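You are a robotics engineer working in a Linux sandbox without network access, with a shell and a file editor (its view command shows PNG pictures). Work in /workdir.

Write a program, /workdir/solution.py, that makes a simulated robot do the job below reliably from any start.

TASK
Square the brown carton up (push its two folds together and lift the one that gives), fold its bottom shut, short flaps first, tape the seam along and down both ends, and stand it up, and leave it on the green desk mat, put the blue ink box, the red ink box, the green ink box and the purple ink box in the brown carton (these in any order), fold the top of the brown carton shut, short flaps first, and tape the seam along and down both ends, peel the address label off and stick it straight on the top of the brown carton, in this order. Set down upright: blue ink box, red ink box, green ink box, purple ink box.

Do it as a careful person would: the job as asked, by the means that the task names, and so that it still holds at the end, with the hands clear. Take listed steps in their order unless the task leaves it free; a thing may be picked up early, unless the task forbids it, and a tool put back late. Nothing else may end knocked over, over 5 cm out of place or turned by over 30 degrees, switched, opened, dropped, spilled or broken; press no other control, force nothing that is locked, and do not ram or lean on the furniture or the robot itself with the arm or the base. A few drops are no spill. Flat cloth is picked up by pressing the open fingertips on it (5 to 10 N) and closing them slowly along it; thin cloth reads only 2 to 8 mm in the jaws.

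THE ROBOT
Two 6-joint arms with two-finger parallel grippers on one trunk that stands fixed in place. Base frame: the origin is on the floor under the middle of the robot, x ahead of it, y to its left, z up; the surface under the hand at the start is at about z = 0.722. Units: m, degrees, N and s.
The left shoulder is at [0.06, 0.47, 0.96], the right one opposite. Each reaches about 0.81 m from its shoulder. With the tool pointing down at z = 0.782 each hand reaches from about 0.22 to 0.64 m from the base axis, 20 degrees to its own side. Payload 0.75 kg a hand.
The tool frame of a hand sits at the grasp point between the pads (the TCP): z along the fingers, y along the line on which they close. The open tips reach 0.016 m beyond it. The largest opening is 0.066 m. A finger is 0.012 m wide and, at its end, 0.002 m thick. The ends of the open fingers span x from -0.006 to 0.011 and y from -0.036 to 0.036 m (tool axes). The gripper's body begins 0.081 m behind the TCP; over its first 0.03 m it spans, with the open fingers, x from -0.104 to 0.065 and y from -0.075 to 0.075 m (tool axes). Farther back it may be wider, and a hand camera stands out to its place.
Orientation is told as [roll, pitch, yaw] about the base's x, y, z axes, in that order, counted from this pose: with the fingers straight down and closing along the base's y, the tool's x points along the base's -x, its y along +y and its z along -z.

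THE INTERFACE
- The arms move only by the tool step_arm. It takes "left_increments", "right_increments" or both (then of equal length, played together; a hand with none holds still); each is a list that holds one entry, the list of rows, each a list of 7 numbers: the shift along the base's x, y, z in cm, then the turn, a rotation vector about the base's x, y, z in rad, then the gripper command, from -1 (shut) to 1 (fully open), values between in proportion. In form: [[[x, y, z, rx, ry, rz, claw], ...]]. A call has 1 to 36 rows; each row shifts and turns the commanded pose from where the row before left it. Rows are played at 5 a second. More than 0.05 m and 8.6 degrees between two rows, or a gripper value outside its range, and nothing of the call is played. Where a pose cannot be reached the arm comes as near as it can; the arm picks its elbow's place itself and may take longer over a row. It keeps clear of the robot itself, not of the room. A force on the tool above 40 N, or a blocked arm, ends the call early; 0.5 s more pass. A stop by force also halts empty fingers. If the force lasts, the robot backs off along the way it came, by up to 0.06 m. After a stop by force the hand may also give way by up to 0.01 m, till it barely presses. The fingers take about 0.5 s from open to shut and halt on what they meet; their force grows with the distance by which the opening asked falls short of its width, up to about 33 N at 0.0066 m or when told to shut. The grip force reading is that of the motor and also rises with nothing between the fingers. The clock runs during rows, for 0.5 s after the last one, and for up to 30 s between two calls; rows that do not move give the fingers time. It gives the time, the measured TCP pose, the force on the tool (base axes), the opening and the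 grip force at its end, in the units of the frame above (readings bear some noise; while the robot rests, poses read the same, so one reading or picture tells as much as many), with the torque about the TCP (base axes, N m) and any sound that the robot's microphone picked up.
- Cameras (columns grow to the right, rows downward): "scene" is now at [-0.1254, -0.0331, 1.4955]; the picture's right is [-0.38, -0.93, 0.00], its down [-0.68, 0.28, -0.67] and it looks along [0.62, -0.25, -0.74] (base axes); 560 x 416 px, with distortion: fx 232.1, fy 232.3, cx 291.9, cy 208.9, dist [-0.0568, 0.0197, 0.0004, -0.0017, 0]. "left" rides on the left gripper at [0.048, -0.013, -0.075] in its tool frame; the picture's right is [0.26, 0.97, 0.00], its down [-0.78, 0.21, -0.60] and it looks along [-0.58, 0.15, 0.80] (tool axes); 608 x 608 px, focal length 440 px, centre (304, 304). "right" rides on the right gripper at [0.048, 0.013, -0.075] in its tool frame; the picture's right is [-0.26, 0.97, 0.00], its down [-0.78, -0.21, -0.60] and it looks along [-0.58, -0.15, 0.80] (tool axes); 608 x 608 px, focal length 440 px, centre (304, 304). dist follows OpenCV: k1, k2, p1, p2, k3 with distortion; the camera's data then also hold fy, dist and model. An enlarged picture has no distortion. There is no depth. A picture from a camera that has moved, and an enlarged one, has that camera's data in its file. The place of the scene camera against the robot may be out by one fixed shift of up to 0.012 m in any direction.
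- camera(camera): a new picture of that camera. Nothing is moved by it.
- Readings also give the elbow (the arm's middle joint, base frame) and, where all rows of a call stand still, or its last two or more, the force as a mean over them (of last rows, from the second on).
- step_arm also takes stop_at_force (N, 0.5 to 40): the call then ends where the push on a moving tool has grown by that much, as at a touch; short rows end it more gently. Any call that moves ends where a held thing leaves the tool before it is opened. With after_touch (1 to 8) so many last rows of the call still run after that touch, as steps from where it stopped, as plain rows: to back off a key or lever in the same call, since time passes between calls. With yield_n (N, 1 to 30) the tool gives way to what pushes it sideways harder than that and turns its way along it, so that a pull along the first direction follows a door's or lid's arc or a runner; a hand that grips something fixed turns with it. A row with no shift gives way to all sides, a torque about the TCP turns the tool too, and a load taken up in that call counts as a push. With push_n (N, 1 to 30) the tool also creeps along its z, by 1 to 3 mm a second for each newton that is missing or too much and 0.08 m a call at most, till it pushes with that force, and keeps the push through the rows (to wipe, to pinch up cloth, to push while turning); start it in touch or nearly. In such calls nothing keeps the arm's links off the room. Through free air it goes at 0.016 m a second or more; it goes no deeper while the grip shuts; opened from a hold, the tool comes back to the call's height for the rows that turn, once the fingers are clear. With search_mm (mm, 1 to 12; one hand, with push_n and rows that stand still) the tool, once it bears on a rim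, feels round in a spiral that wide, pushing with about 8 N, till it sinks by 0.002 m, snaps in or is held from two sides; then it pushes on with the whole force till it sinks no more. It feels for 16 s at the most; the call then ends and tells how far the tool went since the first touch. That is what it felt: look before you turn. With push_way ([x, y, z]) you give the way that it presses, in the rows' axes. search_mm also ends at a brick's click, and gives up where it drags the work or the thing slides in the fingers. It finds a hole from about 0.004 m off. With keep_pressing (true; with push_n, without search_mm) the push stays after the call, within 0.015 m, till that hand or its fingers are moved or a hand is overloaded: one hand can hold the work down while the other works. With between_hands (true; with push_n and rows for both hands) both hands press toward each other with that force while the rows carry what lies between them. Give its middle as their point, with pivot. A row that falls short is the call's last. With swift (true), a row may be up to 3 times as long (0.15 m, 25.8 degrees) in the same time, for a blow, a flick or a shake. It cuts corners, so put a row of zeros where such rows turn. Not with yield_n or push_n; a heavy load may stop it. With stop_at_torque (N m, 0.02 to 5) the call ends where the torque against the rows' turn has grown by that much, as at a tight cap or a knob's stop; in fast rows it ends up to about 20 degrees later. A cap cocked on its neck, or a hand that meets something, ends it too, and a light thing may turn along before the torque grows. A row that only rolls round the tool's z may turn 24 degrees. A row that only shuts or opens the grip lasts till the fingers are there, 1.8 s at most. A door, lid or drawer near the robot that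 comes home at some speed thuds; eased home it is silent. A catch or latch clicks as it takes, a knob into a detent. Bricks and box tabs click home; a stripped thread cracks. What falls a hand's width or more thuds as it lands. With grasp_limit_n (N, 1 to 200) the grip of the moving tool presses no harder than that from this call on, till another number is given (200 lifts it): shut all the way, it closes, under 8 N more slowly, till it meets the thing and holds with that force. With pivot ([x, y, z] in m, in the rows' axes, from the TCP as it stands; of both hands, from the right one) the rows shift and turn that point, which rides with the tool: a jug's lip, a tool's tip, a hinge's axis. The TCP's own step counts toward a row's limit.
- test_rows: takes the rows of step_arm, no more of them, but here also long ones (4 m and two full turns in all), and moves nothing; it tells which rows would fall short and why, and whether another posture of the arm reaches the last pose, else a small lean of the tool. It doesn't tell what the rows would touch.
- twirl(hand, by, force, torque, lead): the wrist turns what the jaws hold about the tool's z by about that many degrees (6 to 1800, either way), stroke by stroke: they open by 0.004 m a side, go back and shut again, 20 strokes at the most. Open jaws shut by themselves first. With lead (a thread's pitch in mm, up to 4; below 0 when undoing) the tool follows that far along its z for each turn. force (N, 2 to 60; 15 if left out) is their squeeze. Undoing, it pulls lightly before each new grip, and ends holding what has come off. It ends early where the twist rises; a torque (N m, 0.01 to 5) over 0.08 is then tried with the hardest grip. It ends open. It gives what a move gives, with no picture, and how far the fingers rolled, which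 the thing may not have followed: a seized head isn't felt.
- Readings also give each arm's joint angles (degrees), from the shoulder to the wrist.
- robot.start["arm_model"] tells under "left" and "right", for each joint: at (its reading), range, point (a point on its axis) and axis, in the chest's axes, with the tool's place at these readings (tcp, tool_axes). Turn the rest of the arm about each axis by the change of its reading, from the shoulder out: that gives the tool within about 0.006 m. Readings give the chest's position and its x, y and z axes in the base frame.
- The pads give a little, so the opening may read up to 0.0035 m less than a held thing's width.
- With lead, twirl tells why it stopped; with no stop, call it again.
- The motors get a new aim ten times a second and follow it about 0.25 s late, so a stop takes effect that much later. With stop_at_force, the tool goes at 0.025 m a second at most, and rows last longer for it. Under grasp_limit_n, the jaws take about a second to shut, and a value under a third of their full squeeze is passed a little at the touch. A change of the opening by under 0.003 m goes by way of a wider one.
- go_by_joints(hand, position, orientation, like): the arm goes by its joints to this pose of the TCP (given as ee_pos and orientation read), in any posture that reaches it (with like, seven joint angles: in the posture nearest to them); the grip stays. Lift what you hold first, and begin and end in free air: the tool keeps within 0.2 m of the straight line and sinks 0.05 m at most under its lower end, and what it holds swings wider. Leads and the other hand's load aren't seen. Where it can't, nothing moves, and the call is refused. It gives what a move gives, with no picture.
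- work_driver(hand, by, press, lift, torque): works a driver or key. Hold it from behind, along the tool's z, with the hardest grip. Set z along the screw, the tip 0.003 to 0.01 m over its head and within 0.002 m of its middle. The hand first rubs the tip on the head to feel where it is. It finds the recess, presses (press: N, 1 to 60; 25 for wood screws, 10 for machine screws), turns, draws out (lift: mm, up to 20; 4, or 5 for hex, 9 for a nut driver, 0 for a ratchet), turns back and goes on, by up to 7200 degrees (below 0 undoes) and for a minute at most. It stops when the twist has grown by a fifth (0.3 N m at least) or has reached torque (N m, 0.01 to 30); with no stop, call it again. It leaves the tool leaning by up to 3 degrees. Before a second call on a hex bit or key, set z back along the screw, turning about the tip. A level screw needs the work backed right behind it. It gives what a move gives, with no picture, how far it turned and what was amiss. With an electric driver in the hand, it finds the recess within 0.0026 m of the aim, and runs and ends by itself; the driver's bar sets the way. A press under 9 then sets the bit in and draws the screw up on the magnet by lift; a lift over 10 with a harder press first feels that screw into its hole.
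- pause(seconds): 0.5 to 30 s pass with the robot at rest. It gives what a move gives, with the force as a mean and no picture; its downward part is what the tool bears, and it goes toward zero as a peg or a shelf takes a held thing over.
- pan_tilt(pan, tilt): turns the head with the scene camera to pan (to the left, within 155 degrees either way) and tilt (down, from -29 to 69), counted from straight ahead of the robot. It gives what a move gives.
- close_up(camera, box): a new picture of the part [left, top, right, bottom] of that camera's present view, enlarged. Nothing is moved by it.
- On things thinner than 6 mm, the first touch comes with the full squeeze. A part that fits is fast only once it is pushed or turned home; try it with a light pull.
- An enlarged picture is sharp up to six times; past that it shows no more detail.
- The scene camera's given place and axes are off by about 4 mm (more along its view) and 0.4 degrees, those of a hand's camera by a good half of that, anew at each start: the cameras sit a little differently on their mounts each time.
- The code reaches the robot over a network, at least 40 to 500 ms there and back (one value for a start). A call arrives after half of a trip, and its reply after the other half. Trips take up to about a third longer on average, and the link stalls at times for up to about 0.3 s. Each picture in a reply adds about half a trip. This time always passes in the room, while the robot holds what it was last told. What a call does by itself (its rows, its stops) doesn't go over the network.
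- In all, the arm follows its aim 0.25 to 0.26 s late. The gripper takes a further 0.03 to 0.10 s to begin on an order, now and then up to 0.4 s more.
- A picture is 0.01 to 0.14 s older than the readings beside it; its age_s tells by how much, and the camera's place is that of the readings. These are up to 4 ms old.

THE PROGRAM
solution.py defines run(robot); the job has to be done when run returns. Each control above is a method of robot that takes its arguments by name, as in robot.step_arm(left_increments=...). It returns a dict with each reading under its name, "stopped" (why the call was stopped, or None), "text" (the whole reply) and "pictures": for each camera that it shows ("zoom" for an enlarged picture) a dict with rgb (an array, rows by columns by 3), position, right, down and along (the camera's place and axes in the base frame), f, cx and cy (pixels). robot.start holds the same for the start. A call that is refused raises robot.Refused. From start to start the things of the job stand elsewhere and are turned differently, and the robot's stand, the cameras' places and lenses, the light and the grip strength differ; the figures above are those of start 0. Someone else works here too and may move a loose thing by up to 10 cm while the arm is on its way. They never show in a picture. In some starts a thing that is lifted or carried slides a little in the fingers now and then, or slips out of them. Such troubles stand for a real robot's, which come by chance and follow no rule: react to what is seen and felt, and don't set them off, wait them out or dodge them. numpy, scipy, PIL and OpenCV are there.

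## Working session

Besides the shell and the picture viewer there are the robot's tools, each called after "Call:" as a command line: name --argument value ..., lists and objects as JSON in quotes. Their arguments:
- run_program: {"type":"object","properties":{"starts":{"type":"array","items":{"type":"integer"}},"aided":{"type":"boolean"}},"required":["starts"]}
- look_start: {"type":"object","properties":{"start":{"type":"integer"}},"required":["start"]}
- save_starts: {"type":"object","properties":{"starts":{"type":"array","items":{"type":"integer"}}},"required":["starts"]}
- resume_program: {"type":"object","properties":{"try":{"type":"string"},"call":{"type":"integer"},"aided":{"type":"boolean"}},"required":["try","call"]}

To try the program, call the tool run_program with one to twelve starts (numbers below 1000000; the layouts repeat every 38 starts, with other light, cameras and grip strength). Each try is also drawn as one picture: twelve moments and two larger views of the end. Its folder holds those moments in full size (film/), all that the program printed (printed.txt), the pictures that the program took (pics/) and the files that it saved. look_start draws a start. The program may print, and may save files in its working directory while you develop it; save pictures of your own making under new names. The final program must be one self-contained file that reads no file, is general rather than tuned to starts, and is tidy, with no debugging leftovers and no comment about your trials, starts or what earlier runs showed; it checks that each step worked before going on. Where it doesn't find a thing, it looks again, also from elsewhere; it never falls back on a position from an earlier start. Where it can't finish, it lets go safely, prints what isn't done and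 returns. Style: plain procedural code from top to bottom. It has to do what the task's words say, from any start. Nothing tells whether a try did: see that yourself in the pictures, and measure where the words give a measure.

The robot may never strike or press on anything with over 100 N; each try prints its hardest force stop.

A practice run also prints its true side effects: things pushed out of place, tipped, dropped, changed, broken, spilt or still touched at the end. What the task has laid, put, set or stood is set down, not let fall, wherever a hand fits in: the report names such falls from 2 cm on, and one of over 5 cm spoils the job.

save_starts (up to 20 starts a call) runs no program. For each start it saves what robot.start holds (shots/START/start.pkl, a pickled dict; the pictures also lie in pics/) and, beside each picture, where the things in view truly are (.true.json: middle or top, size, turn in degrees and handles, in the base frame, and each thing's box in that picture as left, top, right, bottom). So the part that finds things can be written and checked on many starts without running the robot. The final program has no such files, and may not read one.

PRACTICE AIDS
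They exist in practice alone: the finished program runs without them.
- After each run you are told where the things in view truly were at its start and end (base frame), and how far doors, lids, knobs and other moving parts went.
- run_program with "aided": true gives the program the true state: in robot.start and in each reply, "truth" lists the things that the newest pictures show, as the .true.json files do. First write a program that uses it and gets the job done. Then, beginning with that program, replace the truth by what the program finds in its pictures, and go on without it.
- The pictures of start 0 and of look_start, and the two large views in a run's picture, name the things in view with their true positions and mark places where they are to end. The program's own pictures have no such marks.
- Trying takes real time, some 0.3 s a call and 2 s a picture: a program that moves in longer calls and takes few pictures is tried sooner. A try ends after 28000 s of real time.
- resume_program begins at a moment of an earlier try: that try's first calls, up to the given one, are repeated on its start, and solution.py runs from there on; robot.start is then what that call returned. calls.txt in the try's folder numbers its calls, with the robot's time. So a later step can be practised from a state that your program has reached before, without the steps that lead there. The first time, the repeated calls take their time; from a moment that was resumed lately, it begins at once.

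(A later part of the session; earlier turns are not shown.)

```bash
cd /workdir && cat src/70_tape.py src/75_pack.py
```

```text
# ---------------------------------------------------------------- taping

# The fingertips' place and the tool's axes in the gun's axes: the lifted gun swings until its handle rests on the hand.
GUN_GRIP, GUN_HOLD = np.array([-0.046, -0.018, -0.02]), leaning(0, 48.5, 180)
ROLLER_RADIUS = 0.012


def path_to_gun(hand, lean, swing):
    R, p = W.gun.R @ leaning(swing, lean, 180), W.gun.p + W.gun.R @ (GUN_GRIP + 0.001 * Z)
    return [pose(p + 0.085 * Z, R, 0.055), pose(p + 0.045 * Z, R), pose(p)]


def holds_gun():
    return 0.015 < jaw_gap("right") < 0.032


def seat_gun():
    """Lift the gun in a light grip, so that it swings until its handle rests on the hand; then grip it hard."""
    shift("right", 0.17 * Z, speed=0.05)
    set_jaws("right", 0.0, grasp_limit_n=200)
    debug("gun")


def take_gun():
    choices = [(lean, swing) for swing in (0, 5, -5, 10, -10) for lean in (22, 12, 32, 0)]
    for _ in range(3):
        above, near, down = get_ready("take the tape gun", path_to_gun, {"right": choices},
                                      lambda: see_gun(W.gun.p), ["desk"], ["gun"], False)["right"]
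        move("right", near)
        settle("right")
        if move("right", down, speed=0.05, rest=1):
            set_jaws("right", 0.0, rest=5, grasp_limit_n=14)
            if holds_gun():
                balls = np.array([(*(ROLL + 0.027 * heading(yaw)), 0.033) for yaw in range(0, 360, 60)]
                                 + [(0.115, -0.033, 0, 0.036), (-0.09, -0.017, 0, 0.02), (-0.14, -0.017, 0, 0.02)])
                balls[:, :3] = (balls[:, :3] - GUN_GRIP) @ GUN_HOLD
                W.arm["right"].load = Record(name="gun", mass=0.4, centre=(0.03 * X - GUN_GRIP) @ GUN_HOLD, balls=balls,
                                             contact=(ROLLER + 0.008 * Z - GUN_GRIP) @ GUN_HOLD)
                del W.blocks["gun"]
                if W.gun_left and dist(W.gun.p, W.gun_left.p) > 0.02:  # Someone has given it another place.
                    W.gun_home = W.gun
                W.gun_left = None
                return seat_gun()
            set_jaws("right", above.gap)
        move("right", above)
    raise Stuck("the tape gun cannot be gripped")


def put_gun_back():
    """Stand the gun on its nose and lower the handle, which turns in the fingers."""
    def path_of(hand, lean, swing):
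        down = path_to_gun(hand, lean, swing)
        ahead, slopes = W.gun.R @ heading(swing), np.linspace(48 - lean, 3, 6)
        arc = [down[2].p + 0.19 * ((1 - cos(slope)) * ahead + sin(slope) * Z) for slope in slopes]
        return [pose(p, down[0].R, 0.0) for p in (arc[0] + 0.06 * Z, *arc, down[2].p + 0.002 * Z)]

    W.gun = W.gun_home
    choices = [(lean, swing) for swing in (0, 7, -7, 14, -14) for lean in (32, 22, 12, 0)]
    ways = choose(path_of, {"right": choices}, ["desk"], move_inks=False)
    if not (ways and go_to_start(ways)):
        raise Stuck("the tape gun cannot be put back")
    move("right", *path_of("right", *ways["right"].choice), speed=0.04, rest=1)
    debug("gun")
    W.arm["right"].load = None
    move("right", pose(gap=0.022), pose(gap=0.03), pose(gap=0.055), rest=2)
    shift("right", 0.085 * Z)
    know_gun(W.gun)
    see_gun(W.gun.p)
    W.gun_left = W.gun


def on_seam(along, height):
    """The place that far along the seam from the carton's right end, and that high over its shut flaps."""
    return middle_of(W.carton) + (OUTSIDE[0] / 2 - along) * seam_of(W.carton) + (OUTSIDE[2] / 2 + height) * Z


def roller_at(along, height, tilt):
    """The hand's pose with the middle of the gun's roller there, and the handle tilted forward."""
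    forward = -seam_of(W.carton)
    gun = turn(np.cross(Z, forward), tilt) @ np.column_stack([-Z, -forward, np.cross(Z, forward)])
    return pose(on_seam(along, height) - gun @ GUN_HOLD @ W.arm["right"].load.contact, gun @ GUN_HOLD, 0.0)


def sight_roller():
    """The gun sits a little differently in each grip: see from its roll of tape how far to the side the roller is."""
    p, R = where("right")
    hub, axle = p + R @ GUN_HOLD.T @ (ROLL - GUN_GRIP), R @ GUN_HOLD[2]
    view = look(hub, 0.12)
    up, asides = unit(np.cross(axle, view.p - hub)), np.arange(-60, 61) / 1000
    front = np.array([hub + 0.054 * turn(axle, angle) @ np.cross(up, axle) for angle in range(-16, 17)])
    tape = sample((view.kind == TAPE).astype(np.float32), project(view, front[:, None] + asides[:, None] * axle))
    score = np.correlate(tape.mean(0), np.repeat([-3, 1, -3], [8, 49, 8]) / 49, "same")
    aside = 1.55 * np.average(asides, weights=np.maximum(score - score.max() + 0.1, 0))
    debug("orange", f"aside {1000 * aside:.0f} q {score.max():.2f}")
    if score.max() < 0.3 or abs(aside) > 0.035:
        raise Stuck("the tape gun sits askew in the hand")
    W.arm["right"].load.contact = (ROLLER + (aside + 0.008) * Z - GUN_GRIP) @ GUN_HOLD


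def feel_roller():
    """With the roller on the carton's top, note how far it stands out from the hand."""
    arm = W.arm["right"]
    arm.load.contact = arm.load.contact + (where("right")[0][2] - arm.p[2] - 0.002) * GUN_HOLD[0]


def roll_tape(path, push):
    """Press the roller on and roll it along the path."""
    beyond = bear_on("right", path[0], push)
    debug("tape")
    went = len(path) == 1 or move("right", *(pose(aim.p + beyond, aim.R) for aim in path[1:]), speed=0.03, spin_speed=15, rest=1)
    if len(path) > 1: debug("tape")
    if not (went and holds_gun()):
        raise Stuck("the tape gun does not roll")


def hold_flaps_shut():
    """Press both long flaps flat with the left hand's open fingers, one on either side of the seam."""
    def path_of(hand, lean, roll):
        R = leaning(yaw_of(seam_of(W.carton)), lean, roll)
        return [pose(on_seam(0.1, height), R, OPEN) for height in (0.08, 0.055, 0.005)]

    choices = [(lean, roll) for roll in (0, 180) for lean in (50, 44, 57)]
    _, near, down = get_ready("hold the flaps", path_of, {"left": choices}, lambda: see_carton(LONG), ignore=CARTON)["left"]
    move("left", near)
    settle("left")
    bear_on("left", down, -32 * Z)
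    W.carton.flaps[upper_end(W.carton)] = 90
    know_carton(W.carton)
    debug("tape")


def hold_carton_down():
    """Press on the middle of the carton's top from its far side with the left hand."""
    def path_of(hand, along, swing, lean):
        R, p = leaning(yaw_of(seam_of(W.carton)) - swing, lean), on_seam(along, 0.005)
        p = p + 0.015 * np.cross(Z, seam_of(W.carton))
        return [pose(p + 0.04 * Z - 0.1 * R[:, 2], R, 0.0), pose(p + 0.02 * Z), pose(p)]

    choices = [(along, swing, lean) for along in (0.11, 0.09, 0.07) for swing in (70, 60, 80, 50) for lean in (58, 52, 65)]
    _, near, down = get_ready("hold the carton", path_of, {"left": choices}, lambda: None, CARTON, move_inks=False)["left"]
    move("left", near)
    bear_on("left", down, -28 * Z)


def tape_strokes(first, last):
    """The gun's strokes, with these tilts at the two ends: each has its way through the air and its way on the card."""
    r, end = ROLLER_RADIUS, OUTSIDE[0] + ROLLER_RADIUS
    strokes = [([(-0.03, 0.02, first + 15), (-0.03, -0.062, first)], [(0.017 - r, -0.062, first), (0.017 - r, -0.006, first)]),
               ([(-0.018, -0.004, first), (-0.015, 0.027, first + 5), (0.018, 0.027, first + 5)], [(0.018, r, first + 5)]),
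               ([(0.014, 0.028, first + 5), (0.034, 0.028, 0)], [(0.034, r, 0), (0.055, r, 0)]),
               ([], [(0.055, r, 0), (0.1, r, 5), (0.15, r, 20), (0.201, r, last)]),
               ([(end + 0.008, 0.022, last), (end + 0.008, -0.013, last)], [(end - 0.01, -0.013, last), (end - 0.01, -0.05, last)])]
    return [[[roller_at(*place) for place in part] for part in stroke] for stroke in strokes]


def lay_tape():
    """Roll the tape up the carton's right end, over the edge, along the seam and down the left end."""
    def path_of(hand, *tilts):
        return [aim for stroke in tape_strokes(*tilts) for part in stroke for aim in part]

    choices = [(first, last) for last in (55, 50, 62) for first in (-5, 1, 6)]
    ways = choose(path_of, {"right": choices}, CARTON, ["arm"], False)
    if not (ways and go_to_start(ways)):
        raise Stuck("the tape gun does not reach the seam")
    sight_roller()
    along = seam_of(W.carton)
    for number, push in enumerate([-7 * along, -11 * Z, -11 * Z, -11 * Z, 7 * along]):
        if number == 3:  # From here on the tape holds the flaps shut.
            feel_roller()
            ease_off("left")
            park("left")
        if number == 4:
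            hold_carton_down()
        through_air, on_card = tape_strokes(*ways["right"].choice)[number]
        if through_air:
            relax("right")
            move("right", *through_air, speed=0.05)
        if number == 0:
            settle("right")
        roll_tape(on_card, push)


def shows_tape(view, places, margin):
    """Whether there is tape, which is more orange than the card beside it, at all these places of the seam."""
    across = np.cross(Z, seam_of(W.carton))
    points = np.array([[on_seam(*place) + side * across for side in (-0.048, -0.008, 0.008, 0.048)] for place in places])
    orange = sample(cv2.blur(view.hue[..., 0] - view.hue[..., 1], (5, 5)), project(view, points))
    debug("orange", I(100 * (orange[:, 1:3].min(1) - orange[:, ::3].mean(1))))
    return (orange[:, 1:3].min(1) > orange[:, ::3].mean(1) + margin).all()


def is_taped():
    """Look at the seam and the left end from the head, and at the right end from the right hand."""
    def path_of(hand, swing, lean, roll):
        R = leaning(yaw_of(-seam_of(W.carton)) - swing, lean, roll)
        return [pose(looking_at(hand, on_seam(0, -0.02), R, 0.24) + 0.02 * Z, R, OPEN)]

    choices = [(swing, *stance) for swing in (25, 40, 55) for stance in ((10, 0), (0, 0), (70, 180), (60, 180))]
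    get_ready("look at the tape", path_of, {"right": choices}, lambda: see_carton(LONG), move_inks=False)
    view, depths = look(W.carton.p, 0.18), (-0.012, -0.027)
    return (shows_tape(hand_look("right"), [(0, depth) for depth in depths], 0.035)
            & shows_tape(view, [(along, 0) for along in np.linspace(0.013, 0.195, 14)], 0.15)
            & shows_tape(view, [(OUTSIDE[0], depth) for depth in depths], 0.045))


def tape_seam():
    hold_flaps_shut()
    take_gun()
    lay_tape()
    ease_off("right")
    ease_off("left")
    park("left")
    put_gun_back()
    if not is_taped():
        raise Stuck("the tape does not cover the whole seam")
# ---------------------------------------------------------------- packing

def drag_carton(place, yaw):
    """Pinch a long flap of the open carton and draw it to that place, with its seam along yaw."""
    def path_of(hand, side, lean, roll):
        hinge, out, up = hinge_of(W.carton, TOP, side)
        seam = yaw_of(seam_of(W.carton))
        grip, R = hinge + (FLAP - 0.016) * up + CARD_THICKNESS / 2 * out, leaning(seam, lean, roll)
        stations = [(at_height(t * (place - W.carton.p), 0), turn(Z, t * (yaw - seam))) for t in np.linspace(0, 1, 5)]
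        return [pose(grip + 0.05 * Z, R, 0.035)] + [pose(W.carton.p + by + spin @ (grip - W.carton.p), spin @ R) for by, spin in stations]

    for _ in range(4):
        if dist(W.carton.p[:2], place[:2]) < 0.01 and abs(yaw_of(seam_of(W.carton)) - yaw) < 4:
            return
        goal = resting(W.carton, place, turn(Z, yaw - yaw_of(seam_of(W.carton))) @ W.carton.R)
        make_room(footprint(goal), 0.03)
        choices = [(side, lean, roll) for lean in (0, -20, 20) for side in LONG for roll in (0, 180)]
        _, down, *onward = get_ready("draw the carton round", path_of, {"right": choices}, see_carton, ignore=CARTON)["right"]
        move("right", down, speed=0.06)
        set_jaws("right", 0.0)
        move("right", *onward, speed=0.04, spin_speed=15, rest=1)
        debug("carry")
        set_jaws("right", 0.035)
        shift("right", 0.07 * Z)
        know_carton(goal)
        see_carton()
    raise Stuck("the carton does not follow")


def handiest_ink(names):
    names = sorted(names, key=lambda name: W.inks[name].p[1])
    return max(names, key=lambda name: (can_take_ink("right", name, (0,)) > 0.3, can_take_ink("left", name) > 0.3))


def spread_flaps():
    """Bend the top flaps outward, so that a hand fits between them; first move the ink boxes that they would cut off."""
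    spread = Record(**{**vars(W.carton), "flaps": np.array([[90] * 4, [-55] * 4])})
    if W.spot[1] - W.mat[1] > 0.05:
        names = set(INKS)
        while names:
            name = handiest_ink(names)
            bring_ink(name, "right", (0,), panels(spread))
            names.remove(name)
    else:
        make_room(footprint(spread), 0.04)
    fold_flaps(SHORT, -85, -85, -36)
    fold_flaps(LONG, -105, -105, -50)


def pack_ink(name):
    """Stand an ink box in the carton: two go between the short bottom flaps and two on the left one."""
    bring_ink(name, "right", (0,))
    take_ink("right", name, (0,))
    see_carton()
    seam, middle = seam_of(W.carton), at_height(middle_of(W.carton), MAT_Z + INK[2] / 2)
    places = [middle + along * seam + across * np.cross(Z, seam) + layers * CARD_THICKNESS * Z
              for along, layers in ((0.005, 1), (-0.046, 2)) for across in (0.02, -0.033)]
    place = next(p for p in places if all(dist(p, W.inks[packed].p) > 0.03 for packed in W.packed))
    set_ink_down("right", [(place, yaw_of(seam) + yaw, 0.17) for yaw in (90, -90, 83, -83, 97, -97)])
    W.packed.append(name)
    see_ink(name, place, hand="right")


def pack_inks():
    while len(W.packed) < len(INKS):
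        pack_ink(handiest_ink(set(INKS) - set(W.packed)))


def slide_onto_mat():
    """Push the shut carton by its left end until it is wholly on the mat."""
    def path_of(hand, lean, roll):
        seam = seam_of(W.carton)
        length = min(np.arange(0, 0.1, 0.004), key=lambda by: max(overhang(W.carton.p + by * seam, yaw_of(seam)), -0.012))
        p = on_seam(OUTSIDE[0], -0.04)
        return [pose(p - 0.03 * seam + 0.04 * Z, leaning(yaw_of(seam), lean, roll), OPEN), pose(p - 0.02 * seam), pose(p + length * seam)]

    for _ in range(3):
        if overhang(W.carton.p, yaw_of(seam_of(W.carton))) < -0.003:
            return
        choices = [(lean, roll) for roll in (0, 180) for lean in (49, 56, 42, 35)]
        path = get_ready("slide the carton", path_of, {"left": choices}, see_carton, ignore=CARTON)["left"]
        move("left", *path, speed=0.04)
        move("left", path[1], path[0])
        know_carton(placed(W.carton, [*(path[2].p - on_seam(OUTSIDE[0], 0))[:2], 0]))
        see_carton()
    raise Stuck("the carton juts out over the mat")
```

```bash
cd /workdir && cat src/80_label.py src/90_run.py dev/harness.py
```

```text
# ---------------------------------------------------------------- the label

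LABEL_GRIP = 0.032  # The fingertips hold the label this far from its middle.


def peel_label():
    """Pinch the end of the label that juts out from its feeder, and draw it off."""
    def path_of(hand, lean, roll, swing):
        inward = W.label.R[:, 0]
        R, p = leaning(yaw_of(inward) + swing, lean, roll), W.label.p - LABEL_GRIP * inward
        return [pose(p - 0.03 * inward + 0.06 * Z, R, 0.03), pose(p - 0.025 * inward, R), pose(p),
                pose(p - 0.025 * inward + 0.006 * Z, gap=0.0), pose(p - 0.035 * inward + 0.1 * Z)]

    choices = [(lean, roll, 0) for lean in (72, 66, 60) for roll in (90, -90)]
    _, near, there, *off = get_ready("peel the label", path_of, {"left": choices}, lambda: see_label(W.label.p), ["label"])["left"]
    move("left", near)
    settle("left")
    move("left", there, speed=0.03)
    debug("label")
    move("left", pose(gap=0.015), pose(gap=0.005), pose(gap=0.0), rest=4)
    debug("label")
    move("left", *off, speed=0.03)
    debug("label")
    balls = np.array(grid((-0.015, 0.015), (0,), (0.01, 0.035, 0.06), 0.02))
    W.arm["left"].load = Record(name="label", mass=0.0, centre=np.zeros(3), balls=balls, contact=np.zeros(3))
    del W.blocks["label"]


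def on_label(along, height):
    """The place that far from the middle of where the label belongs toward the carton's right end, and that high."""
    return on_seam(OUTSIDE[0] / 2 - along, height) + 0.02 * W.carton.R[:, 1]


def label_over_carton(guess):
    """The label, as the head sees it in front of the carton's top; None if it is not there."""
    view = look(guess.p, 0.12)
    paper = solid(view, (view.kind == WHITE) & (view.light > 0.6), guess.p, 0.016)
    top = draw(view, [on_seam(OUTSIDE[0] / 2, 0) + rectangle(INSIDE) @ W.carton.R.T], paper.shape) > 0
    label, quality = fit_thing(shape_matcher(view, paper & top, of_kind(view, CARD, TAPE), 1.0), label_faces, [guess], 0.006)
    debug("label", f"{mm(label.p - guess.p)} y{wrap(yaw_of(label.R[:, 0]) - yaw_of(guess.R[:, 0])):.1f} q {quality.seen:.2f} {quality.wrong:.2f}")
    return label if quality.seen > 0.5 and quality.wrong < 0.1 else None


def lay_label():
    """Lay the label on the carton, free end first; the left hand still holds the other end."""
    def path_of(hand, lean):
        R, length = leaning(yaw_of(seam_of(W.carton)), lean, roll), LABEL[0] / 2 + LABEL_GRIP
        arc = [on_label(LABEL[0] / 2 - length * cos(slope), length * sin(slope) + 0.004) for slope in (40, 27, 14, 0)]
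        return [pose(p, R, 0.0) for p in (arc[0] + 0.025 * Z, *arc)]

    roll = 90 * np.sign(W.arm["left"].R[2, 1] * leaning(0, 90, 90)[2, 1])
    path = get_ready("lay the label", path_of, {"left": [(62,), (57,), (66,)]}, see_carton, CARTON)["left"]
    move("left", path[0])
    settle("left")
    debug("label")
    sloping = turn(Z, yaw_of(seam_of(W.carton))) @ turn(Y, 36)
    label_over_carton(Record(p=where("left")[0] + LABEL_GRIP * sloping[:, 0], R=sloping))
    for aim in path[1:]:
        move("left", aim, speed=0.025)
        debug("label")
    W.arm["left"].push = -0.5 * Z


def press_label():
    """Press the label on from its free end to the held one, which the left hand lets go on the way."""
    def path_of(hand, lean, swing, roll):
        R = leaning(yaw_of(seam_of(W.carton)) + swing, lean, roll)
        return [pose(on_label(0.034, height), R, 0.0) for height in (0.06, 0.012, 0.003)]

    def dab(along):
        relax("right")
        move("right", pose(at_height(W.arm["right"].p, on_label(0, 0.014)[2])), pose(on_label(along, 0.014)), speed=0.05)
        bear_on("right", pose(on_label(along, 0.002)), -14 * Z)
        debug("label")

    choices = [(lean, swing, roll) for swing in (130, 110, 90) for lean in (25, 35) for roll in (0, 180)]
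    get_ready("press the label", path_of, {"right": choices}, lambda: None, CARTON)
    settle("right")
    for along in (0.034, 0.017, 0.0):
        dab(along)
    relax("left")
    p = W.arm["left"].p
    move("left", pose(p + 0.004 * Z, gap=0.01), rest=2)
    debug("label")
    move("left", pose(p + 0.004 * Z - 0.04 * seam_of(W.carton)), speed=0.02)
    debug("label")
    W.arm["left"].load = None
    ease_off("left")
    park("left")
    for along in (-0.017, -0.034):
        dab(along)
    ease_off("right")
    park("right")
    debug("label")
    label_over_carton(Record(p=on_label(0, 0), R=turn(Z, yaw_of(seam_of(W.carton)))))


def stick_label():
    peel_label()
    debug("mark", "peel")
    lay_label()
    debug("mark", "lay")
    press_label()
# ---------------------------------------------------------------- the job

def shut_bottom():
    place = np.array([min(W.spot[0], 0.44), max(W.spot[1], -0.12), MAT_Z])
    stand_carton(BOTTOM, place)
    debug("mark", "up")
    if flap_angles(LONG).max() < 25:
        fold_flaps(SHORT, 160, 160, 75)
    debug("mark", "short")
    if abs(yaw_of(seam_of(W.carton)) - TAPING_YAW) > 9 or dist(W.carton.p[:2], place[:2]) > 0.04:
        carry(place, TAPING_YAW)
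    debug("mark", "yaw")
    fold_flaps(LONG, 90, 90, 42)


def tape_bottom():
    shut_bottom()
    tape_seam()


def stand_up():
    stand_carton(TOP, np.array([np.clip(W.spot[0], W.mat[0] - 0.04, W.mat[0] + 0.04), *W.mat[1:]]))
    drag_carton(W.spot, TAPING_YAW)


def shut_top():
    if flap_angles(LONG).max() < 25:
        fold_flaps(LONG, -105, -105, -50)
        release_flaps(SHORT, bend_flaps(SHORT, {"left": 125, "right": 160}, see_carton))
        debug("mark", "short2")
        fold_flaps_in_turn()
    fold_flaps(LONG, 90, 90, 42)


def let_go():
    """Take the hands off the work, put down the gun or the ink box that they hold, and park them."""
    for hand in ("right", "left"):
        arm = W.arm[hand]
        if arm.load and arm.load.name != "label" and jaw_gap(hand) < 0.01:
            arm.load = None
        if not arm.load and jaw_gap(hand) > arm.gap + 0.001:
            set_jaws(hand, min(jaw_gap(hand) + 0.012, OPEN), grasp_limit_n=200)
        if np.abs(arm.q - PARKED[hand]).max() > 1:
            ease_off(hand)
    park(*(hand for hand in HANDS if not W.arm[hand].load))
    for hand, arm in W.arm.items():
        if arm.load and arm.load.name == "gun":
            put_gun_back()
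        elif arm.load and arm.load.name in INKS:
            set_ink_down(hand, [(p, yaw, 0.085) for p in free_places(0.04) for yaw in range(0, 360, 90)])
        park(hand)


def persist(step, tries=5):
    """Do a step of the job, from a fresh look at the desk; after a mishap, let go and begin it again."""
    for tries_left in reversed(range(tries)):
        try:
            park(*HANDS)
            look_round()
            return step()
        except (Stuck, W.robot.Refused) as trouble:
            debug("trouble", trouble)
            if not tries_left:
                raise
            print("Beginning the step again:", trouble)
            with suppress(Stuck):
                let_go()


STEPS = [("square the carton up", square_up), ("fold its bottom shut", shut_bottom), ("tape its bottom", tape_bottom),
         ("stand it up", stand_up), ("open its top", spread_flaps), ("put the ink boxes in", pack_inks),
         ("fold its top shut", shut_top), ("tape its top", tape_seam), ("stick the label on", stick_label),
         ("leave it on the mat", slide_onto_mat)]


def run(robot):
    to_do = list(STEPS)
    try:
        wake_up(robot)
        survey()
        while to_do:
            persist(to_do[0][1])
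            del to_do[0]
        park(*HANDS)
        print("The job is done.")
    except (Stuck, robot.Refused) as trouble:
        print("Stopped: %s. Not done: %s." % (trouble, "; ".join(name for name, _ in to_do) or "park the hands"))
        with suppress(Stuck, robot.Refused):
            let_go()
import sys,pickle,glob,time,os
os.environ.setdefault('OPENBLAS_NUM_THREADS','1')
for _f in sorted(glob.glob('/workdir/src/*.py')): exec(compile(open(_f).read(),_f,'exec'))
if 'run' in globals(): run_all=run
from PIL import Image
np.set_printoptions(legacy='1.25',precision=3,suppress=True,linewidth=200)
D=Record(n=0,k=0,truth={},log=sys.stdout,hist=[])
def L(*a,**k): print(*a,file=D.log,flush=True,**k)
def I(v): return ' '.join(str(int(round(x))) for x in np.ravel(v))
def mm(v): return I(np.array(v)*1000)
class Proxy:
    def __init__(s,r): s._r=r; s.start=r.start; s.Refused=r.Refused
    def __getattr__(s,name):
        def f(**kw):
            D.n+=1; r=getattr(s._r,name)(**kw)
            if 'truth' in r: D.now={t['name']:t for t in r['truth']}; D.truth={**D.truth,**D.now}
            if 'left_ee_pos' in r:
                ex=[l for l in r['text'].split('\n') if not l.startswith(('clock','left_','right_','chest','head','left joints','right joints','stops so'))]
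                if ex: L('  !!',D.n,name,' / '.join(ex)[:220])
            return r
        return f
def state():
    s={k:v for k,v in vars(W).items() if k!='robot'}; s['head']=slim(W.head)
    if 'backdrop' in s: s['backdrop']=Record(view=slim(W.backdrop.view),brown=W.backdrop.brown)
    return s
def mark(name):
    wait(0.5)
    pickle.dump((D.n,state()),open(f'mark_{name}.pkl','wb')); L('== mark',name,'call',D.n,'t',W.reading['clock'])
def load(run,name):
    if isinstance(name,int):
        ms=glob.glob(f'/workdir/runs/{run}*/mark_*.pkl')
        if ms: vars(W).update(pickle.load(open(ms[0],'rb'))[1])
        D.n,st=name,pickle.load(open(glob.glob(f'/workdir/runs/{run}*/s*_{name}_*.pkl')[0],'rb'))[2]
    else: D.n,st=pickle.load(open(glob.glob(f'/workdir/runs/{run}*/mark_{name}.pkl')[0],'rb'))
    vars(W).update(st)
    D.run,D.n0=run,D.n; W.heard=[]
    for a in W.arm.values():
        vars(a).setdefault('push',np.zeros(3))
        if a.load: vars(a.load).setdefault('contact',np.array([-.167,-.0315,.088]))
def begin(robot,run=None,name=None):
    D.log=open('log.txt','w'); P=Proxy(robot)
    if run: load(run,name)
    for f in sorted(glob.glob(f'/workdir/runs/{run}*/s*.pkl')):
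        if int(f.split('/')[-1].split('_')[1])<=D.n: D.truth.update(pickle.load(open(f,'rb'))[1])
    D.now={t['name']:t for t in robot.start.get('truth',[])}; D.truth.update(D.now)
    W.robot=P; return P
def slim(v): return Record(**{k:x for k,x in vars(v).items() if k in('rgb','p','R','f','centre','dist')})
def keep(view,tag=''):
    D.k+=1; nm=f"s{D.k:02d}_{D.n}_{tag}"; Image.fromarray(view.rgb).save(nm+'.png')
    pickle.dump((slim(view),D.truth,state(),D.now),open(nm+'.pkl','wb')); return view
def zoom(c,r=0.2,tag=''): return keep(_look(np.array(c),r),tag)
def cam(h): return keep(hand_look(h),h)
def st(*hands,tag=''):
    for h in hands or HANDS:
        p,R=where(h); a=W.arm[h]
        L(D.n,tag,h[0],'p',mm(p),'e',mm(p-a.p),'|',I(np.degrees(to_rotvec(R@a.R.T))),'F',I(force(h)),'g',round(jaw_gap(h)*1000,1),*(('P',I(a.push)) if a.push.any() else ()))
def tw(p):
    "truth point -> my frame"
    m=np.array([round((W.mat[0]-.02)/.05)*.05+.02,round((W.mat[1]-.01)/.05)*.05+.01,MAT_Z])
    return W.mat+turn(Z,W.mat_yaw)@(np.array(p)-m)
def tcarton():
    T=D.now; c=T.get('brown carton')
    L('   C',c and (mm(tw(c['centre'])),int(c['yaw']),c['tilt']),' '.join(''.join(w[0] for w in k.split()[2:])+str(round(t['now'],1 if 'wall' in k else None)) for k,t in sorted(T.items()) if 'now' in t and abs(t['now'])>0.5))
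def wall(): 
    T=D.now
    for k in ('left','right'):
        if f'brown carton {k} wall' in T: return T[f'brown carton {k} wall']['now']
    return 180-T['brown carton back wall']['now'] if 'brown carton back wall' in T else -1
def touch_z(h,top,bottom,step=0.001):
    "lower in small steps; return model z of contact"
    p=W.arm[h].p.copy(); p[2]=top; move(h,pose(p),speed=0.05,rest=1); f0=force(h)[2]
    while p[2]>bottom:
        p=p-step*Z; move(h,pose(p),rest=1)
        if force(h)[2]>f0+4: break
    st(h,tag='touch'); return where(h)[0][2]
def tipof(R,way): # offset of the centre when the finger on the other side is at 0
    y=R[:,1]*np.sign(R[:,1]@way); return 0.033*y
def flat():
    c=D.truth['brown carton']; a=c['yaw']; u=heading(a)
    O=tw(c['centre']); O[2]=0.722
    return a,u,heading(a+90),O-0.1*u,O+0.1*u,O+0.24*u
ROLLER_=np.array([0.139,-0.0505,0])
def tgun():
    g=D.now.get('red tape gun')
    if not g: return L('no gun')
    p,R=where('right'); c=(tw(g['centre'])-p)@R; hd=(tw(g['handles'][0])-p)@R
    d=c-hd; beta=np.degrees(np.arctan2(d[2],-d[0])); tw_=np.degrees(np.arcsin(d[1]/np.linalg.norm(d)))-10.8
    L('   G centre',mm(c),'beta',round(beta),'twist',round(tw_),[ (k,{a:b for a,b in t.items() if a not in('name','box')}) for k,t in D.truth.items() if 'tape' in k and 'gun' not in k])
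    return c,beta
def gtool(roller,tilt,t):
    c,beta=W.g; Rtg=np.array([(-cos(beta),0,sin(beta)),(0,1,0),(-sin(beta),0,-cos(beta))]).T
    Rg=turn(np.cross(Z,t),tilt)@np.column_stack([-Z,-t,np.cross(Z,t)])
    R=Rg@Rtg.T
    return pose(roller-Rg@ROLLER_-R@c,R)
def tbox(T=None,show=True):
    "true carton pose: columns u, e2 (to front wall), h (bottom->top)"
    T=T or D.now; th=90
    for k,f in (('left',lambda a:a),('right',lambda a:a),('back',lambda a:180-a)):
        if f'brown carton {k} wall' in T: th=f(T[f'brown carton {k} wall']['now'])
    d=cos(th)*X-sin(th)*Y; n=sin(th)*X+cos(th)*Y
    mid={'front':-.07*d+.002*Y,'back':.07*d-.002*Y,'right':.1*X+.002*n,'left':-.1*X-.002*n}
    a,b,fl=[],[],{}
    for k,m in mid.items():
        t=T.get('brown carton' if k=='front' else f'brown carton {k} wall')
        if t: a.append(m); b.append(tw(t['centre']))
        for e,s in (('bottom',-1),('top',1)):
            t=T.get(f'brown carton {k} {e} flap')
            if t: a.append(m+s*(.0555 if k in('front','back') else .0518)*Z); b.append(tw(t['pivot'])); fl[k[0]+e[0]]=t['now']
    if len(a)<3: return None
    a,b=np.array(a),np.array(b); R=Rotation.align_vectors(b-b.mean(0),a-a.mean(0))[0].as_matrix(); c=b.mean(0)-R@a.mean(0)
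    if show: L('   B',mm(c),'yaw',round(yaw_of(R[:,0]),1),'up',np.round(np.degrees(np.arcsin(R[2]))).astype(int),'skew',round(th,1),' '.join(k+str(round(v)) for k,v in sorted(fl.items(),key=lambda kv:kv[0][::-1]) if abs(v)>0.5),*[(k,{a:b for a,b in t.items() if a not in('name','box')}) for k,t in T.items() if 'tape' in k and 'gun' not in k])
    return Record(c=c,R=R,skew=th,flaps=fl)
def clamp_R(way,out,lean):
    "fingers press along way; wrist offset toward out"
    z=sin(lean)*way-cos(lean)*out
    return frame(z,x=-out)
def gun_in_hand():
    g=D.now.get('red tape gun')
    if not g: return None
    p,R=where('right'); c=(tw(g['centre'])-p)@R; d=c-(tw(g['handles'][0])-p)@R
    beta=np.degrees(np.arctan2(d[2],d[0])); tw_=np.degrees(np.arcsin(-d[1]/np.linalg.norm(d)))-10.8
    Rtg=leaning(0,beta,180).T@turn(Z,tw_)
    return p+R@c,R@Rtg,f"grip {mm(-c@Rtg)} b{beta:.0f} tw{tw_:.0f} gap {1000*jaw_gap('right'):.1f}/{W.reading['right_grip_force']:.0f}N"
def troller(E,t):
    "true roller place (along, across, up) from edge E, and tilt"
    g=gun_in_hand()
    if not g: return L('   no gun')
    c,Rg,s=g; r=c+Rg@ROLLER_-E; w=np.cross(Z,t)
    L('   roller',mm([r@t,r@w,r[2]]),'tilt',round(np.degrees(np.arctan2(-Rg[:,0]@t,-Rg[2,0]))),s)
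def true_carton(T=None):
    b=tbox(T,False)
    if b is None: return None
    fl=np.array([[b.flaps.get(k+e,np.nan) for k in 'rflb'] for e in 'bt'])
    slant=.14*heading(-b.skew)
    return Record(p=b.c-b.R@(slant/2+.07*Y),R=b.R,skew=b.skew,flaps=fl)
def carton_error(c,T=None):
    t=true_carton(T)
    if t is None: return 'no truth'
    e=upper_end(c); same=c.R[:,0]@t.R[:,0]>0; tf=t.flaps if same else np.roll(t.flaps,2,1)
    F=lambda a:' '.join('-' if np.isnan(x) else str(round(x)) for x in a)
    return f"err {mm(c.p-t.p)} y{wrap(yaw_of(c.R[:,0])-yaw_of(t.R[:,0]),180):.1f} t{np.degrees(np.arccos(min(1,c.R[:,2]@t.R[:,2]))):.0f} skew {c.skew:.0f}/{t.skew:.0f} flaps {F(c.flaps[e])} / {F(tf[e])} ({F(tf[1-e])})"
def posture_for(hand, *path):
    """The joint angles at the first way point from which the whole path goes best, or None."""
    best, best_score = None, -np.inf
    for q in postures(hand, path[0].p, path[0].R):
        start = {hand: Record(p=path[0].p, R=path[0].R, gap=0.0, q=q)}
        steps = straight_steps({hand: path}, 0.1, 30.0, start)
        if steps is None:
            continue
        angles = np.array([step[0] for step in steps[hand]])
        if np.abs(angles[:, 4]).min() < 10:
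            continue
        wrist_room = min((angles - JOINT_LOW)[:, 3:].min(), (JOINT_HIGH - angles)[:, 3:].min())
        score = 20 * min(wrist_room, 12) - abs(q[3])
        if score > best_score:
            best, best_score = q, score
    return best


def approach(hand, *path, speed=0.18):
    """Travel to the first way point, in a posture from which the others can be reached."""
    q = posture_for(hand, *path)
    if q is None:
        raise Stuck("a place is out of the %s arm's reach" % hand)
    return travel(hand, q, path[0].gap, speed)


def debug(tag,pic=True):
    if tag=='mark': return None if pic in D.marked or not D.marking else (D.marked.add(pic),mark(pic))
    if tag=='trouble':
        import traceback
        L('TROUBLE',D.n,repr(pic),[f'{t.name}:{t.lineno}' for t in traceback.extract_tb(pic.__traceback__) if t.name not in('g','steps','<lambda>','persist')])
        if D.marking: keep(_look(W.mat,.4),'trouble')
        return
    if not isinstance(pic,bool): return L(D.n,tag,pic)
    if tag in D.tags:
        if tag=='label':
            keep(_look(W.arm['left'].p if W.arm['left'].p[1]<.3 else W.carton.p+.06*Z,0.13),tag); t=D.now.get('address label')
            return L(D.n,'label',t and f"{mm(tw(t['centre']))} y{t['yaw']+90} t{t['tilt']} z {mm(t['foot_top_z'])}",*[f"{h[0]} e {mm(where(h)[0]-W.arm[h].p)} F {I(force(h))} |" for h in HANDS])
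        if tag=='gun': keep(_look(W.arm['right'].p,0.22),tag); return L(D.n,'gun',(gun_in_hand() or '  -')[2])
        if pic: keep(_look(W.carton.p+.05*Z*(tag=='tape'),0.22),tag)
        if tag=='tape' and pic and W.arm['right'].load: troller(on_seam(0,0),-seam_of(W.carton))
        b=true_carton(); F=lambda a:' '.join('-' if np.isnan(x) else str(round(x)) for x in a)
        L(D.n,tag,*[f"{h[0]} e {mm(where(h)[0]-W.arm[h].p)} F {I(force(h))} |" for h in HANDS],b and f"{mm(b.p)} y{yaw_of(b.R[:,0]):.0f} up {I(np.degrees(np.arcsin(np.clip(b.R[2],-1,1))))} s{b.skew:.1f} {F(b.flaps[upper_end(b)]) if not is_lying(b) else ''}")
D.tags=set(); _look=look; D.marked=set(); D.marking=False; D.tries=5
def _wrap(name,after):
    f=globals()[name]
    def g(*a,**k):
        t0=time.process_time(); r=f(*a,**k); D.dt=time.process_time()-t0; after(r,*a,**k); return r
    globals()[name]=g
def _err(th,name,per=360,off=0):
    t=D.now.get(name); return f"{name} {mm(th.p)} "+('' if not t else f"err {mm(th.p-tw(t['centre']))} y{wrap(yaw_of(th.R[:,0])-t['yaw']-off,per):.0f} tilt{t['tilt']}")
def _fmt(c): return ','.join(mm(x) if isinstance(x,np.ndarray) else '%.3g'%x for x in c)
def _chosen(r,path_of,choices,*a,**k):
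    if sys._getframe(2).f_code.co_name not in('can_take_ink',): L(D.n,'choose',path_of.__qualname__.split('.')[0],r and ' '.join(f"{h[0]}({_fmt(w.choice)}) r{w.room:.2f}" for h,w in r.items()),'%.0fs'%D.dt)
    if sys._getframe(2).f_code.co_name=='get_ready' and (r is None or min(w.room for w in r.values())<.3): why(path_of,choices,*a,**k)
def _fitted(r,*a,**k): D.q=r[1]; D.fits=getattr(D,'fits',0)+1
def _seen(r,*a,**k): L(D.n,'carton',mm(W.carton.p[:2]),round(yaw_of(W.carton.R[:,0])),carton_error(W.carton),'q',I([100*D.q.seen,100*D.q.wrong,100*D.q.missed]),'x%d'%D.fits); D.fits=0
def trace():
    _wrap('look',lambda r,*a:keep(r)); _wrap('hand_look',lambda r,h:keep(r,h)); _wrap('choose',_chosen); _wrap('fit_carton',_fitted); _wrap('see_carton',_seen)
    _wrap('see_ink',lambda r,n,*a,**k:L(D.n,_err(W.inks[n],n+' ink box',90)))
    _wrap('see_gun',lambda r,*a,**k:L(D.n,_err(W.gun,'red tape gun'))); _wrap('see_label',lambda r,*a:L(D.n,_err(W.label,'address label',360,90)))
    _wrap('bear_on',lambda r,*a:L(D.n,'bear',mm(r))); _wrap('feel_ground',lambda r,*a:L(D.n,'ground',{k[0]:round(v*1000,1) for k,v in r.items()}))
def steps(*todo):
    import traceback
    trace(); D.marking=True
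    for name,f in todo:
        try: f(); mark(name)
        except Exception as e: L('FAIL',repr(e),[f'{t.name}:{t.lineno}' for t in traceback.extract_tb(e.__traceback__) if t.name not in('g','steps','<lambda>')]); keep(_look(W.mat,.4),'fail'); return
def resume(robot,name,runs='*'):
    "find the mark whose readings match the robot's"
    best=[]
    for f in sorted(glob.glob(f'/workdir/runs/{runs}/mark_{name}.pkl')):
        r=pickle.load(open(f,'rb'))[1]['reading']
        if 'clock' in robot.start: best.append((round(abs(r['clock']-robot.start['clock'])/20+sum(np.abs(np.subtract(r[h+'_joint angles'],robot.start[h+'_joint angles'])).sum() for h in HANDS),2),-len(best),f.split('/')[-2]))
    P=begin(robot,min(best)[2],name); L('resumed',min(best)); return P
def why(path_of,choices,touching=(),ignore=(),*a,n=14,**k):
    "what limits each choice"
    for hand in choices:
        out=[]
        for choice in choices[hand][:n]:
            path=path_of(hand,*choice); best=(-9,'reach')
            for q in postures(hand,path[0].p,path[0].R):
                s=straight_steps({hand:path},.15,50.,{hand:Record(q=q,**vars(path[0]))})
                if not s: best=max(best,(-8,'limit' if all(postures(hand,p.p,p.R if p.R is not None else path[0].R) for p in path) else 'reach')); continue
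                s=s[hand]; A=np.array([x for x,_ in s]); j=np.minimum(A-JOINT_LOW,JOINT_HIGH-A).min(0)
                c=[(j.min()/8,'J%d'%(j.argmin()+1)),((A[:,2].min()-22)/12,'elbow'),((np.abs(A[:,4]).min()-8)/10,'wrist')]
                for nm,bl in W.blocks.items():
                    if nm not in ignore and nm not in W.inks: c.append((min(min(gap_to_blocks(arm_balls(hand,x,load=False),bl)/.012,9 if nm in touching else gap_to_blocks(arm_balls(hand,x,g),bl)/.008) for x,g in s),nm))
                m=W.arm[other(hand)]
                if is_busy(other(hand)) and 'arm' not in ignore: c.append((min(gap_between(arm_balls(hand,x,g),arm_balls(other(hand),m.q,m.gap)) for x,g in s)/.015,'mate'))
                best=max(best,min(c))
            out.append(f"({_fmt(choice)}){best[1]}"+('%.1f'%best[0] if best[0]>-8 else ''))
        L('   why',hand[0],*out)
def plan():
    return [(n,lambda f=f:persist(f,D.tries)) for n,(_,f) in zip('square long tape stand spread pack long2 tape2 label slide'.split(),STEPS)]+[('end',lambda:park(*HANDS))]
def part(after=None,upto='end'):
    p=plan(); n=[x[0] for x in p]
    return p[(n.index(after)+1 if after in n else 0):n.index(upto)+1]
```

```bash
cd /workdir && cat tools/lg.sh tools/ov.sh; tools/ov.sh 065; tools/lg.sh 065_start50 tape2
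```

```text
#!/bin/bash
# lg.sh run_start [from-mark] [width]
f=$(ls -d /workdir/runs/$1* | tail -1)/log.txt
if [ -n "$2" ]; then sed -n "/== mark $2/,\$p" $f; else cat $f; fi | cut -c1-${3:-170}
for d in /workdir/runs/$1*; do echo "$(basename $d): $(grep '^== mark' $d/log.txt | tail -${2:-20} | awk '{printf "%s:%s@%d ", $3,$5,$7}')"; grep 'FAIL\|TROUBLE' $d/log.txt | cut -c1-200; grep '!!' $d/log.txt | grep -v 'heard: [rs]' | cut -c1-100; done; date
== mark tape2 call 911 t 1895.1
913 carton 415 -125 -32 no truth q 67 3 3 x1
914 red tape gun 458 -399 749 
914 choose peel_label l(72,90,0) r1.00 0s
918 address label 530 225 795 err 2 0 0 y0 tilt0
918 choose peel_label l(72,90,0) r1.00 0s
922 address label 530 225 795 err 2 0 0 y1 tilt0
922 choose peel_label l(72,90,0) r1.00 0s
926 address label 530 225 795 err 2 0 0 y1 tilt0
926 choose peel_label l(72,90,0) r1.00 0s
930 address label 530 225 795 err 2 0 0 y0 tilt0
930 choose peel_label l(72,90,0) r1.00 0s
934 address label 530 225 795 err 2 0 0 y0 tilt0
934 choose peel_label l(72,90,0) r1.00 0s
938 address label 530 225 795 err 2 0 0 y0 tilt0
TROUBLE 938 Stuck('things keep moving before I can peel the label') ['stick_label:99', 'peel_label:15', 'get_ready:97']
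940 carton 415 -125 -33 no truth q 67 3 3 x2
941 red tape gun 458 -399 749 
941 choose peel_label l(72,90,0) r1.00 0s
945 address label 530 225 795 err 2 0 0 y0 tilt0
945 choose peel_label l(72,90,0) r1.00 0s
949 address label 530 225 795 err 2 0 0 y0 tilt0
949 choose peel_label l(72,90,0) r1.00 0s
953 address label 530 225 795 err 2 0 0 y-0 tilt0
953 choose peel_label l(72,90,0) r1.00 0s
957 address label 530 225 795 err 1 0 0 y1 tilt0
957 choose peel_label l(72,90,0) r1.00 0s
961 address label 530 225 795 err 2 0 0 y1 tilt0
961 choose peel_label l(72,90,0) r1.00 0s
965 address label 530 225 795 err 2 0 0 y1 tilt0
TROUBLE 965 Stuck('things keep moving before I can peel the label') ['stick_label:99', 'peel_label:15', 'get_ready:97']
967 carton 415 -125 -33 no truth q 67 3 3 x1
968 red tape gun 458 -399 749 
968 choose peel_label l(72,90,0) r1.00 0s
972 address label 530 225 795 err 2 0 0 y0 tilt0
972 choose peel_label l(72,90,0) r1.00 0s
976 address label 530 225 795 err 2 0 0 y0 tilt0
976 choose peel_label l(72,90,0) r1.00 0s
980 address label 530 225 795 err 2 0 0 y0 tilt0
980 choose peel_label l(72,90,0) r1.00 0s
984 address label 530 225 795 err 2 0 0 y0 tilt0
984 choose peel_label l(72,90,0) r1.00 0s
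988 address label 530 225 795 err 2 0 0 y0 tilt0
988 choose peel_label l(72,90,0) r1.00 0s
993 address label 530 225 795 err 2 0 0 y-0 tilt0
TROUBLE 993 Stuck('things keep moving before I can peel the label') ['stick_label:99', 'peel_label:15', 'get_ready:97']
FAIL Stuck('things keep moving before I can peel the label') ['persist:60', 'stick_label:99', 'peel_label:15', 'get_ready:97']bash: tools/ov.sh: Permission denied
```

```bash
cd /workdir && chmod +x tools/*.sh; tools/lg.sh 065_start49 stand 150 | head -70
```

```text
== mark stand call 482 t 1122.6
484 carton 457 -137 -33 no truth q 97 1 2 x1
485 red tape gun 574 -555 749 
486 blue ink box 361 129 751 err 2 0 0 y-1 tilt0
487 red ink box 536 128 751 err 1 -1 0 y0 tilt0
488 green ink box 418 127 751 err 2 0 0 y-0 tilt0
489 purple ink box 469 120 751 err 2 0 0 y1 tilt0
489 choose path_to_ink l(3,30,0.066) r1.00 0s
491 purple ink box 467 120 751 err -1 0 0 y1 tilt0
495 choose set_ink_down l(358 8 751,0,0.085) r0.93 0s
502 purple ink box 359 8 751 err 0 -1 0 y1 tilt0
502 choose path_to_ink r(0,30,0.066) r1.00 0s
505 purple ink box 361 8 751 err 2 0 0 y-0 tilt0
509 choose set_ink_down r(358 -382 751,270,0.085) r0.92 0s
515 purple ink box 355 -380 751 err -2 0 -1 y-1 tilt4
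515 choose path_to_ink l(0,30,0.066) r1.00 0s
518 green ink box 415 128 751 err -1 0 0 y1 tilt0
526 choose set_ink_down l(358 -22 751,0,0.085) r0.89 0s
533 green ink box 363 -21 751 err 1 1 -1 y1 tilt3
533 choose path_to_ink r(2,-30,0.066) r1.00 0s
541 green ink box 364 -21 751 err 2 2 -1 y2 tilt3
541 choose path_to_ink r(2,-30,0.066) r1.00 0s
548 green ink box 364 -21 751 err 2 1 -1 y-0 tilt3
548 choose path_to_ink r(2,-30,0.066) r1.00 0s
555 green ink box 364 -21 751 err 2 1 -1 y1 tilt3
555 choose path_to_ink r(2,-30,0.066) r1.00 0s
562 green ink box 363 -21 751 err 2 1 -1 y0 tilt3
562 choose path_to_ink r(2,-30,0.066) r1.00 0s
569 green ink box 363 -21 751 err 2 1 -1 y0 tilt3
569 choose path_to_ink r(2,-30,0.066) r1.00 0s
576 green ink box 363 -21 751 err 2 1 -1 y0 tilt3
TROUBLE 576 Stuck('things keep moving before I can take the green ink box') ['spread_flaps:42', 'bring_ink:116', 'take_ink:45', 'get_ready:97']
578 carton 458 -138 -33 no truth q 96 1 2 x1
579 red tape gun 573 -555 749 
580 blue ink box 361 129 751 err 2 0 0 y-1 tilt0
581 red ink box 537 128 751 err 2 -1 0 y-0 tilt0
582 green ink box 364 -21 751 err 2 2 -1 y1 tilt3
583 purple ink box 357 -379 751 err 0 0 -1 y-1 tilt4
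583 choose path_to_ink r(2,-30,0.066) r1.00 0s
590 green ink box 364 -21 751 err 2 1 -1 y1 tilt3
590 choose path_to_ink r(2,-30,0.066) r1.00 0s
597 green ink box 364 -21 751 err 2 1 -1 y1 tilt3
597 choose path_to_ink r(2,-30,0.066) r1.00 0s
604 green ink box 363 -21 751 err 2 1 -1 y0 tilt3
604 choose path_to_ink r(2,-30,0.066) r1.00 0s
611 green ink box 363 -21 751 err 2 1 -1 y1 tilt3
611 choose path_to_ink r(2,-30,0.066) r1.00 0s
618 green ink box 364 -21 751 err 2 1 -1 y1 tilt3
618 choose path_to_ink r(2,-30,0.066) r1.00 0s
625 green ink box 363 -21 751 err 2 1 -1 y1 tilt3
TROUBLE 625 Stuck('things keep moving before I can take the green ink box') ['spread_flaps:42', 'bring_ink:116', 'take_ink:45', 'get_ready:97']
627 carton 458 -138 -33 no truth q 96 1 2 x1
628 red tape gun 573 -555 749 
629 blue ink box 361 129 751 err 2 0 0 y-0 tilt0
630 red ink box 537 128 751 err 2 -1 0 y-0 tilt0
631 green ink box 364 -21 751 err 2 2 -1 y1 tilt3
632 purple ink box 357 -379 751 err 0 0 -1 y-1 tilt4
632 choose path_to_ink r(2,-30,0.066) r1.00 0s
639 green ink box 363 -21 751 err 2 1 -1 y2 tilt3
639 choose path_to_ink r(2,-30,0.066) r1.00 0s
646 green ink box 363 -21 751 err 2 1 -1 y1 tilt3
646 choose path_to_ink r(2,-30,0.066) r1.00 0s
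653 green ink box 364 -21 751 err 2 1 -1 y2 tilt3
653 choose path_to_ink r(2,-30,0.066) r1.00 0s
660 green ink box 363 -21 751 err 1 1 -1 y0 tilt3
660 choose path_to_ink r(2,-30,0.066) r1.00 0s
667 green ink box 364 -21 751 err 2 1 -1 y2 tilt3
667 choose path_to_ink r(2,-30,0.066) r1.00 0s
674 green ink box 364 -21 751 err 2 2 -1 y1 tilt3
TROUBLE 674 Stuck('things keep moving before I can take the green ink box') ['spread_flaps:42', 'bring_ink:116', 'take_ink:45', 'get_ready:97']
```

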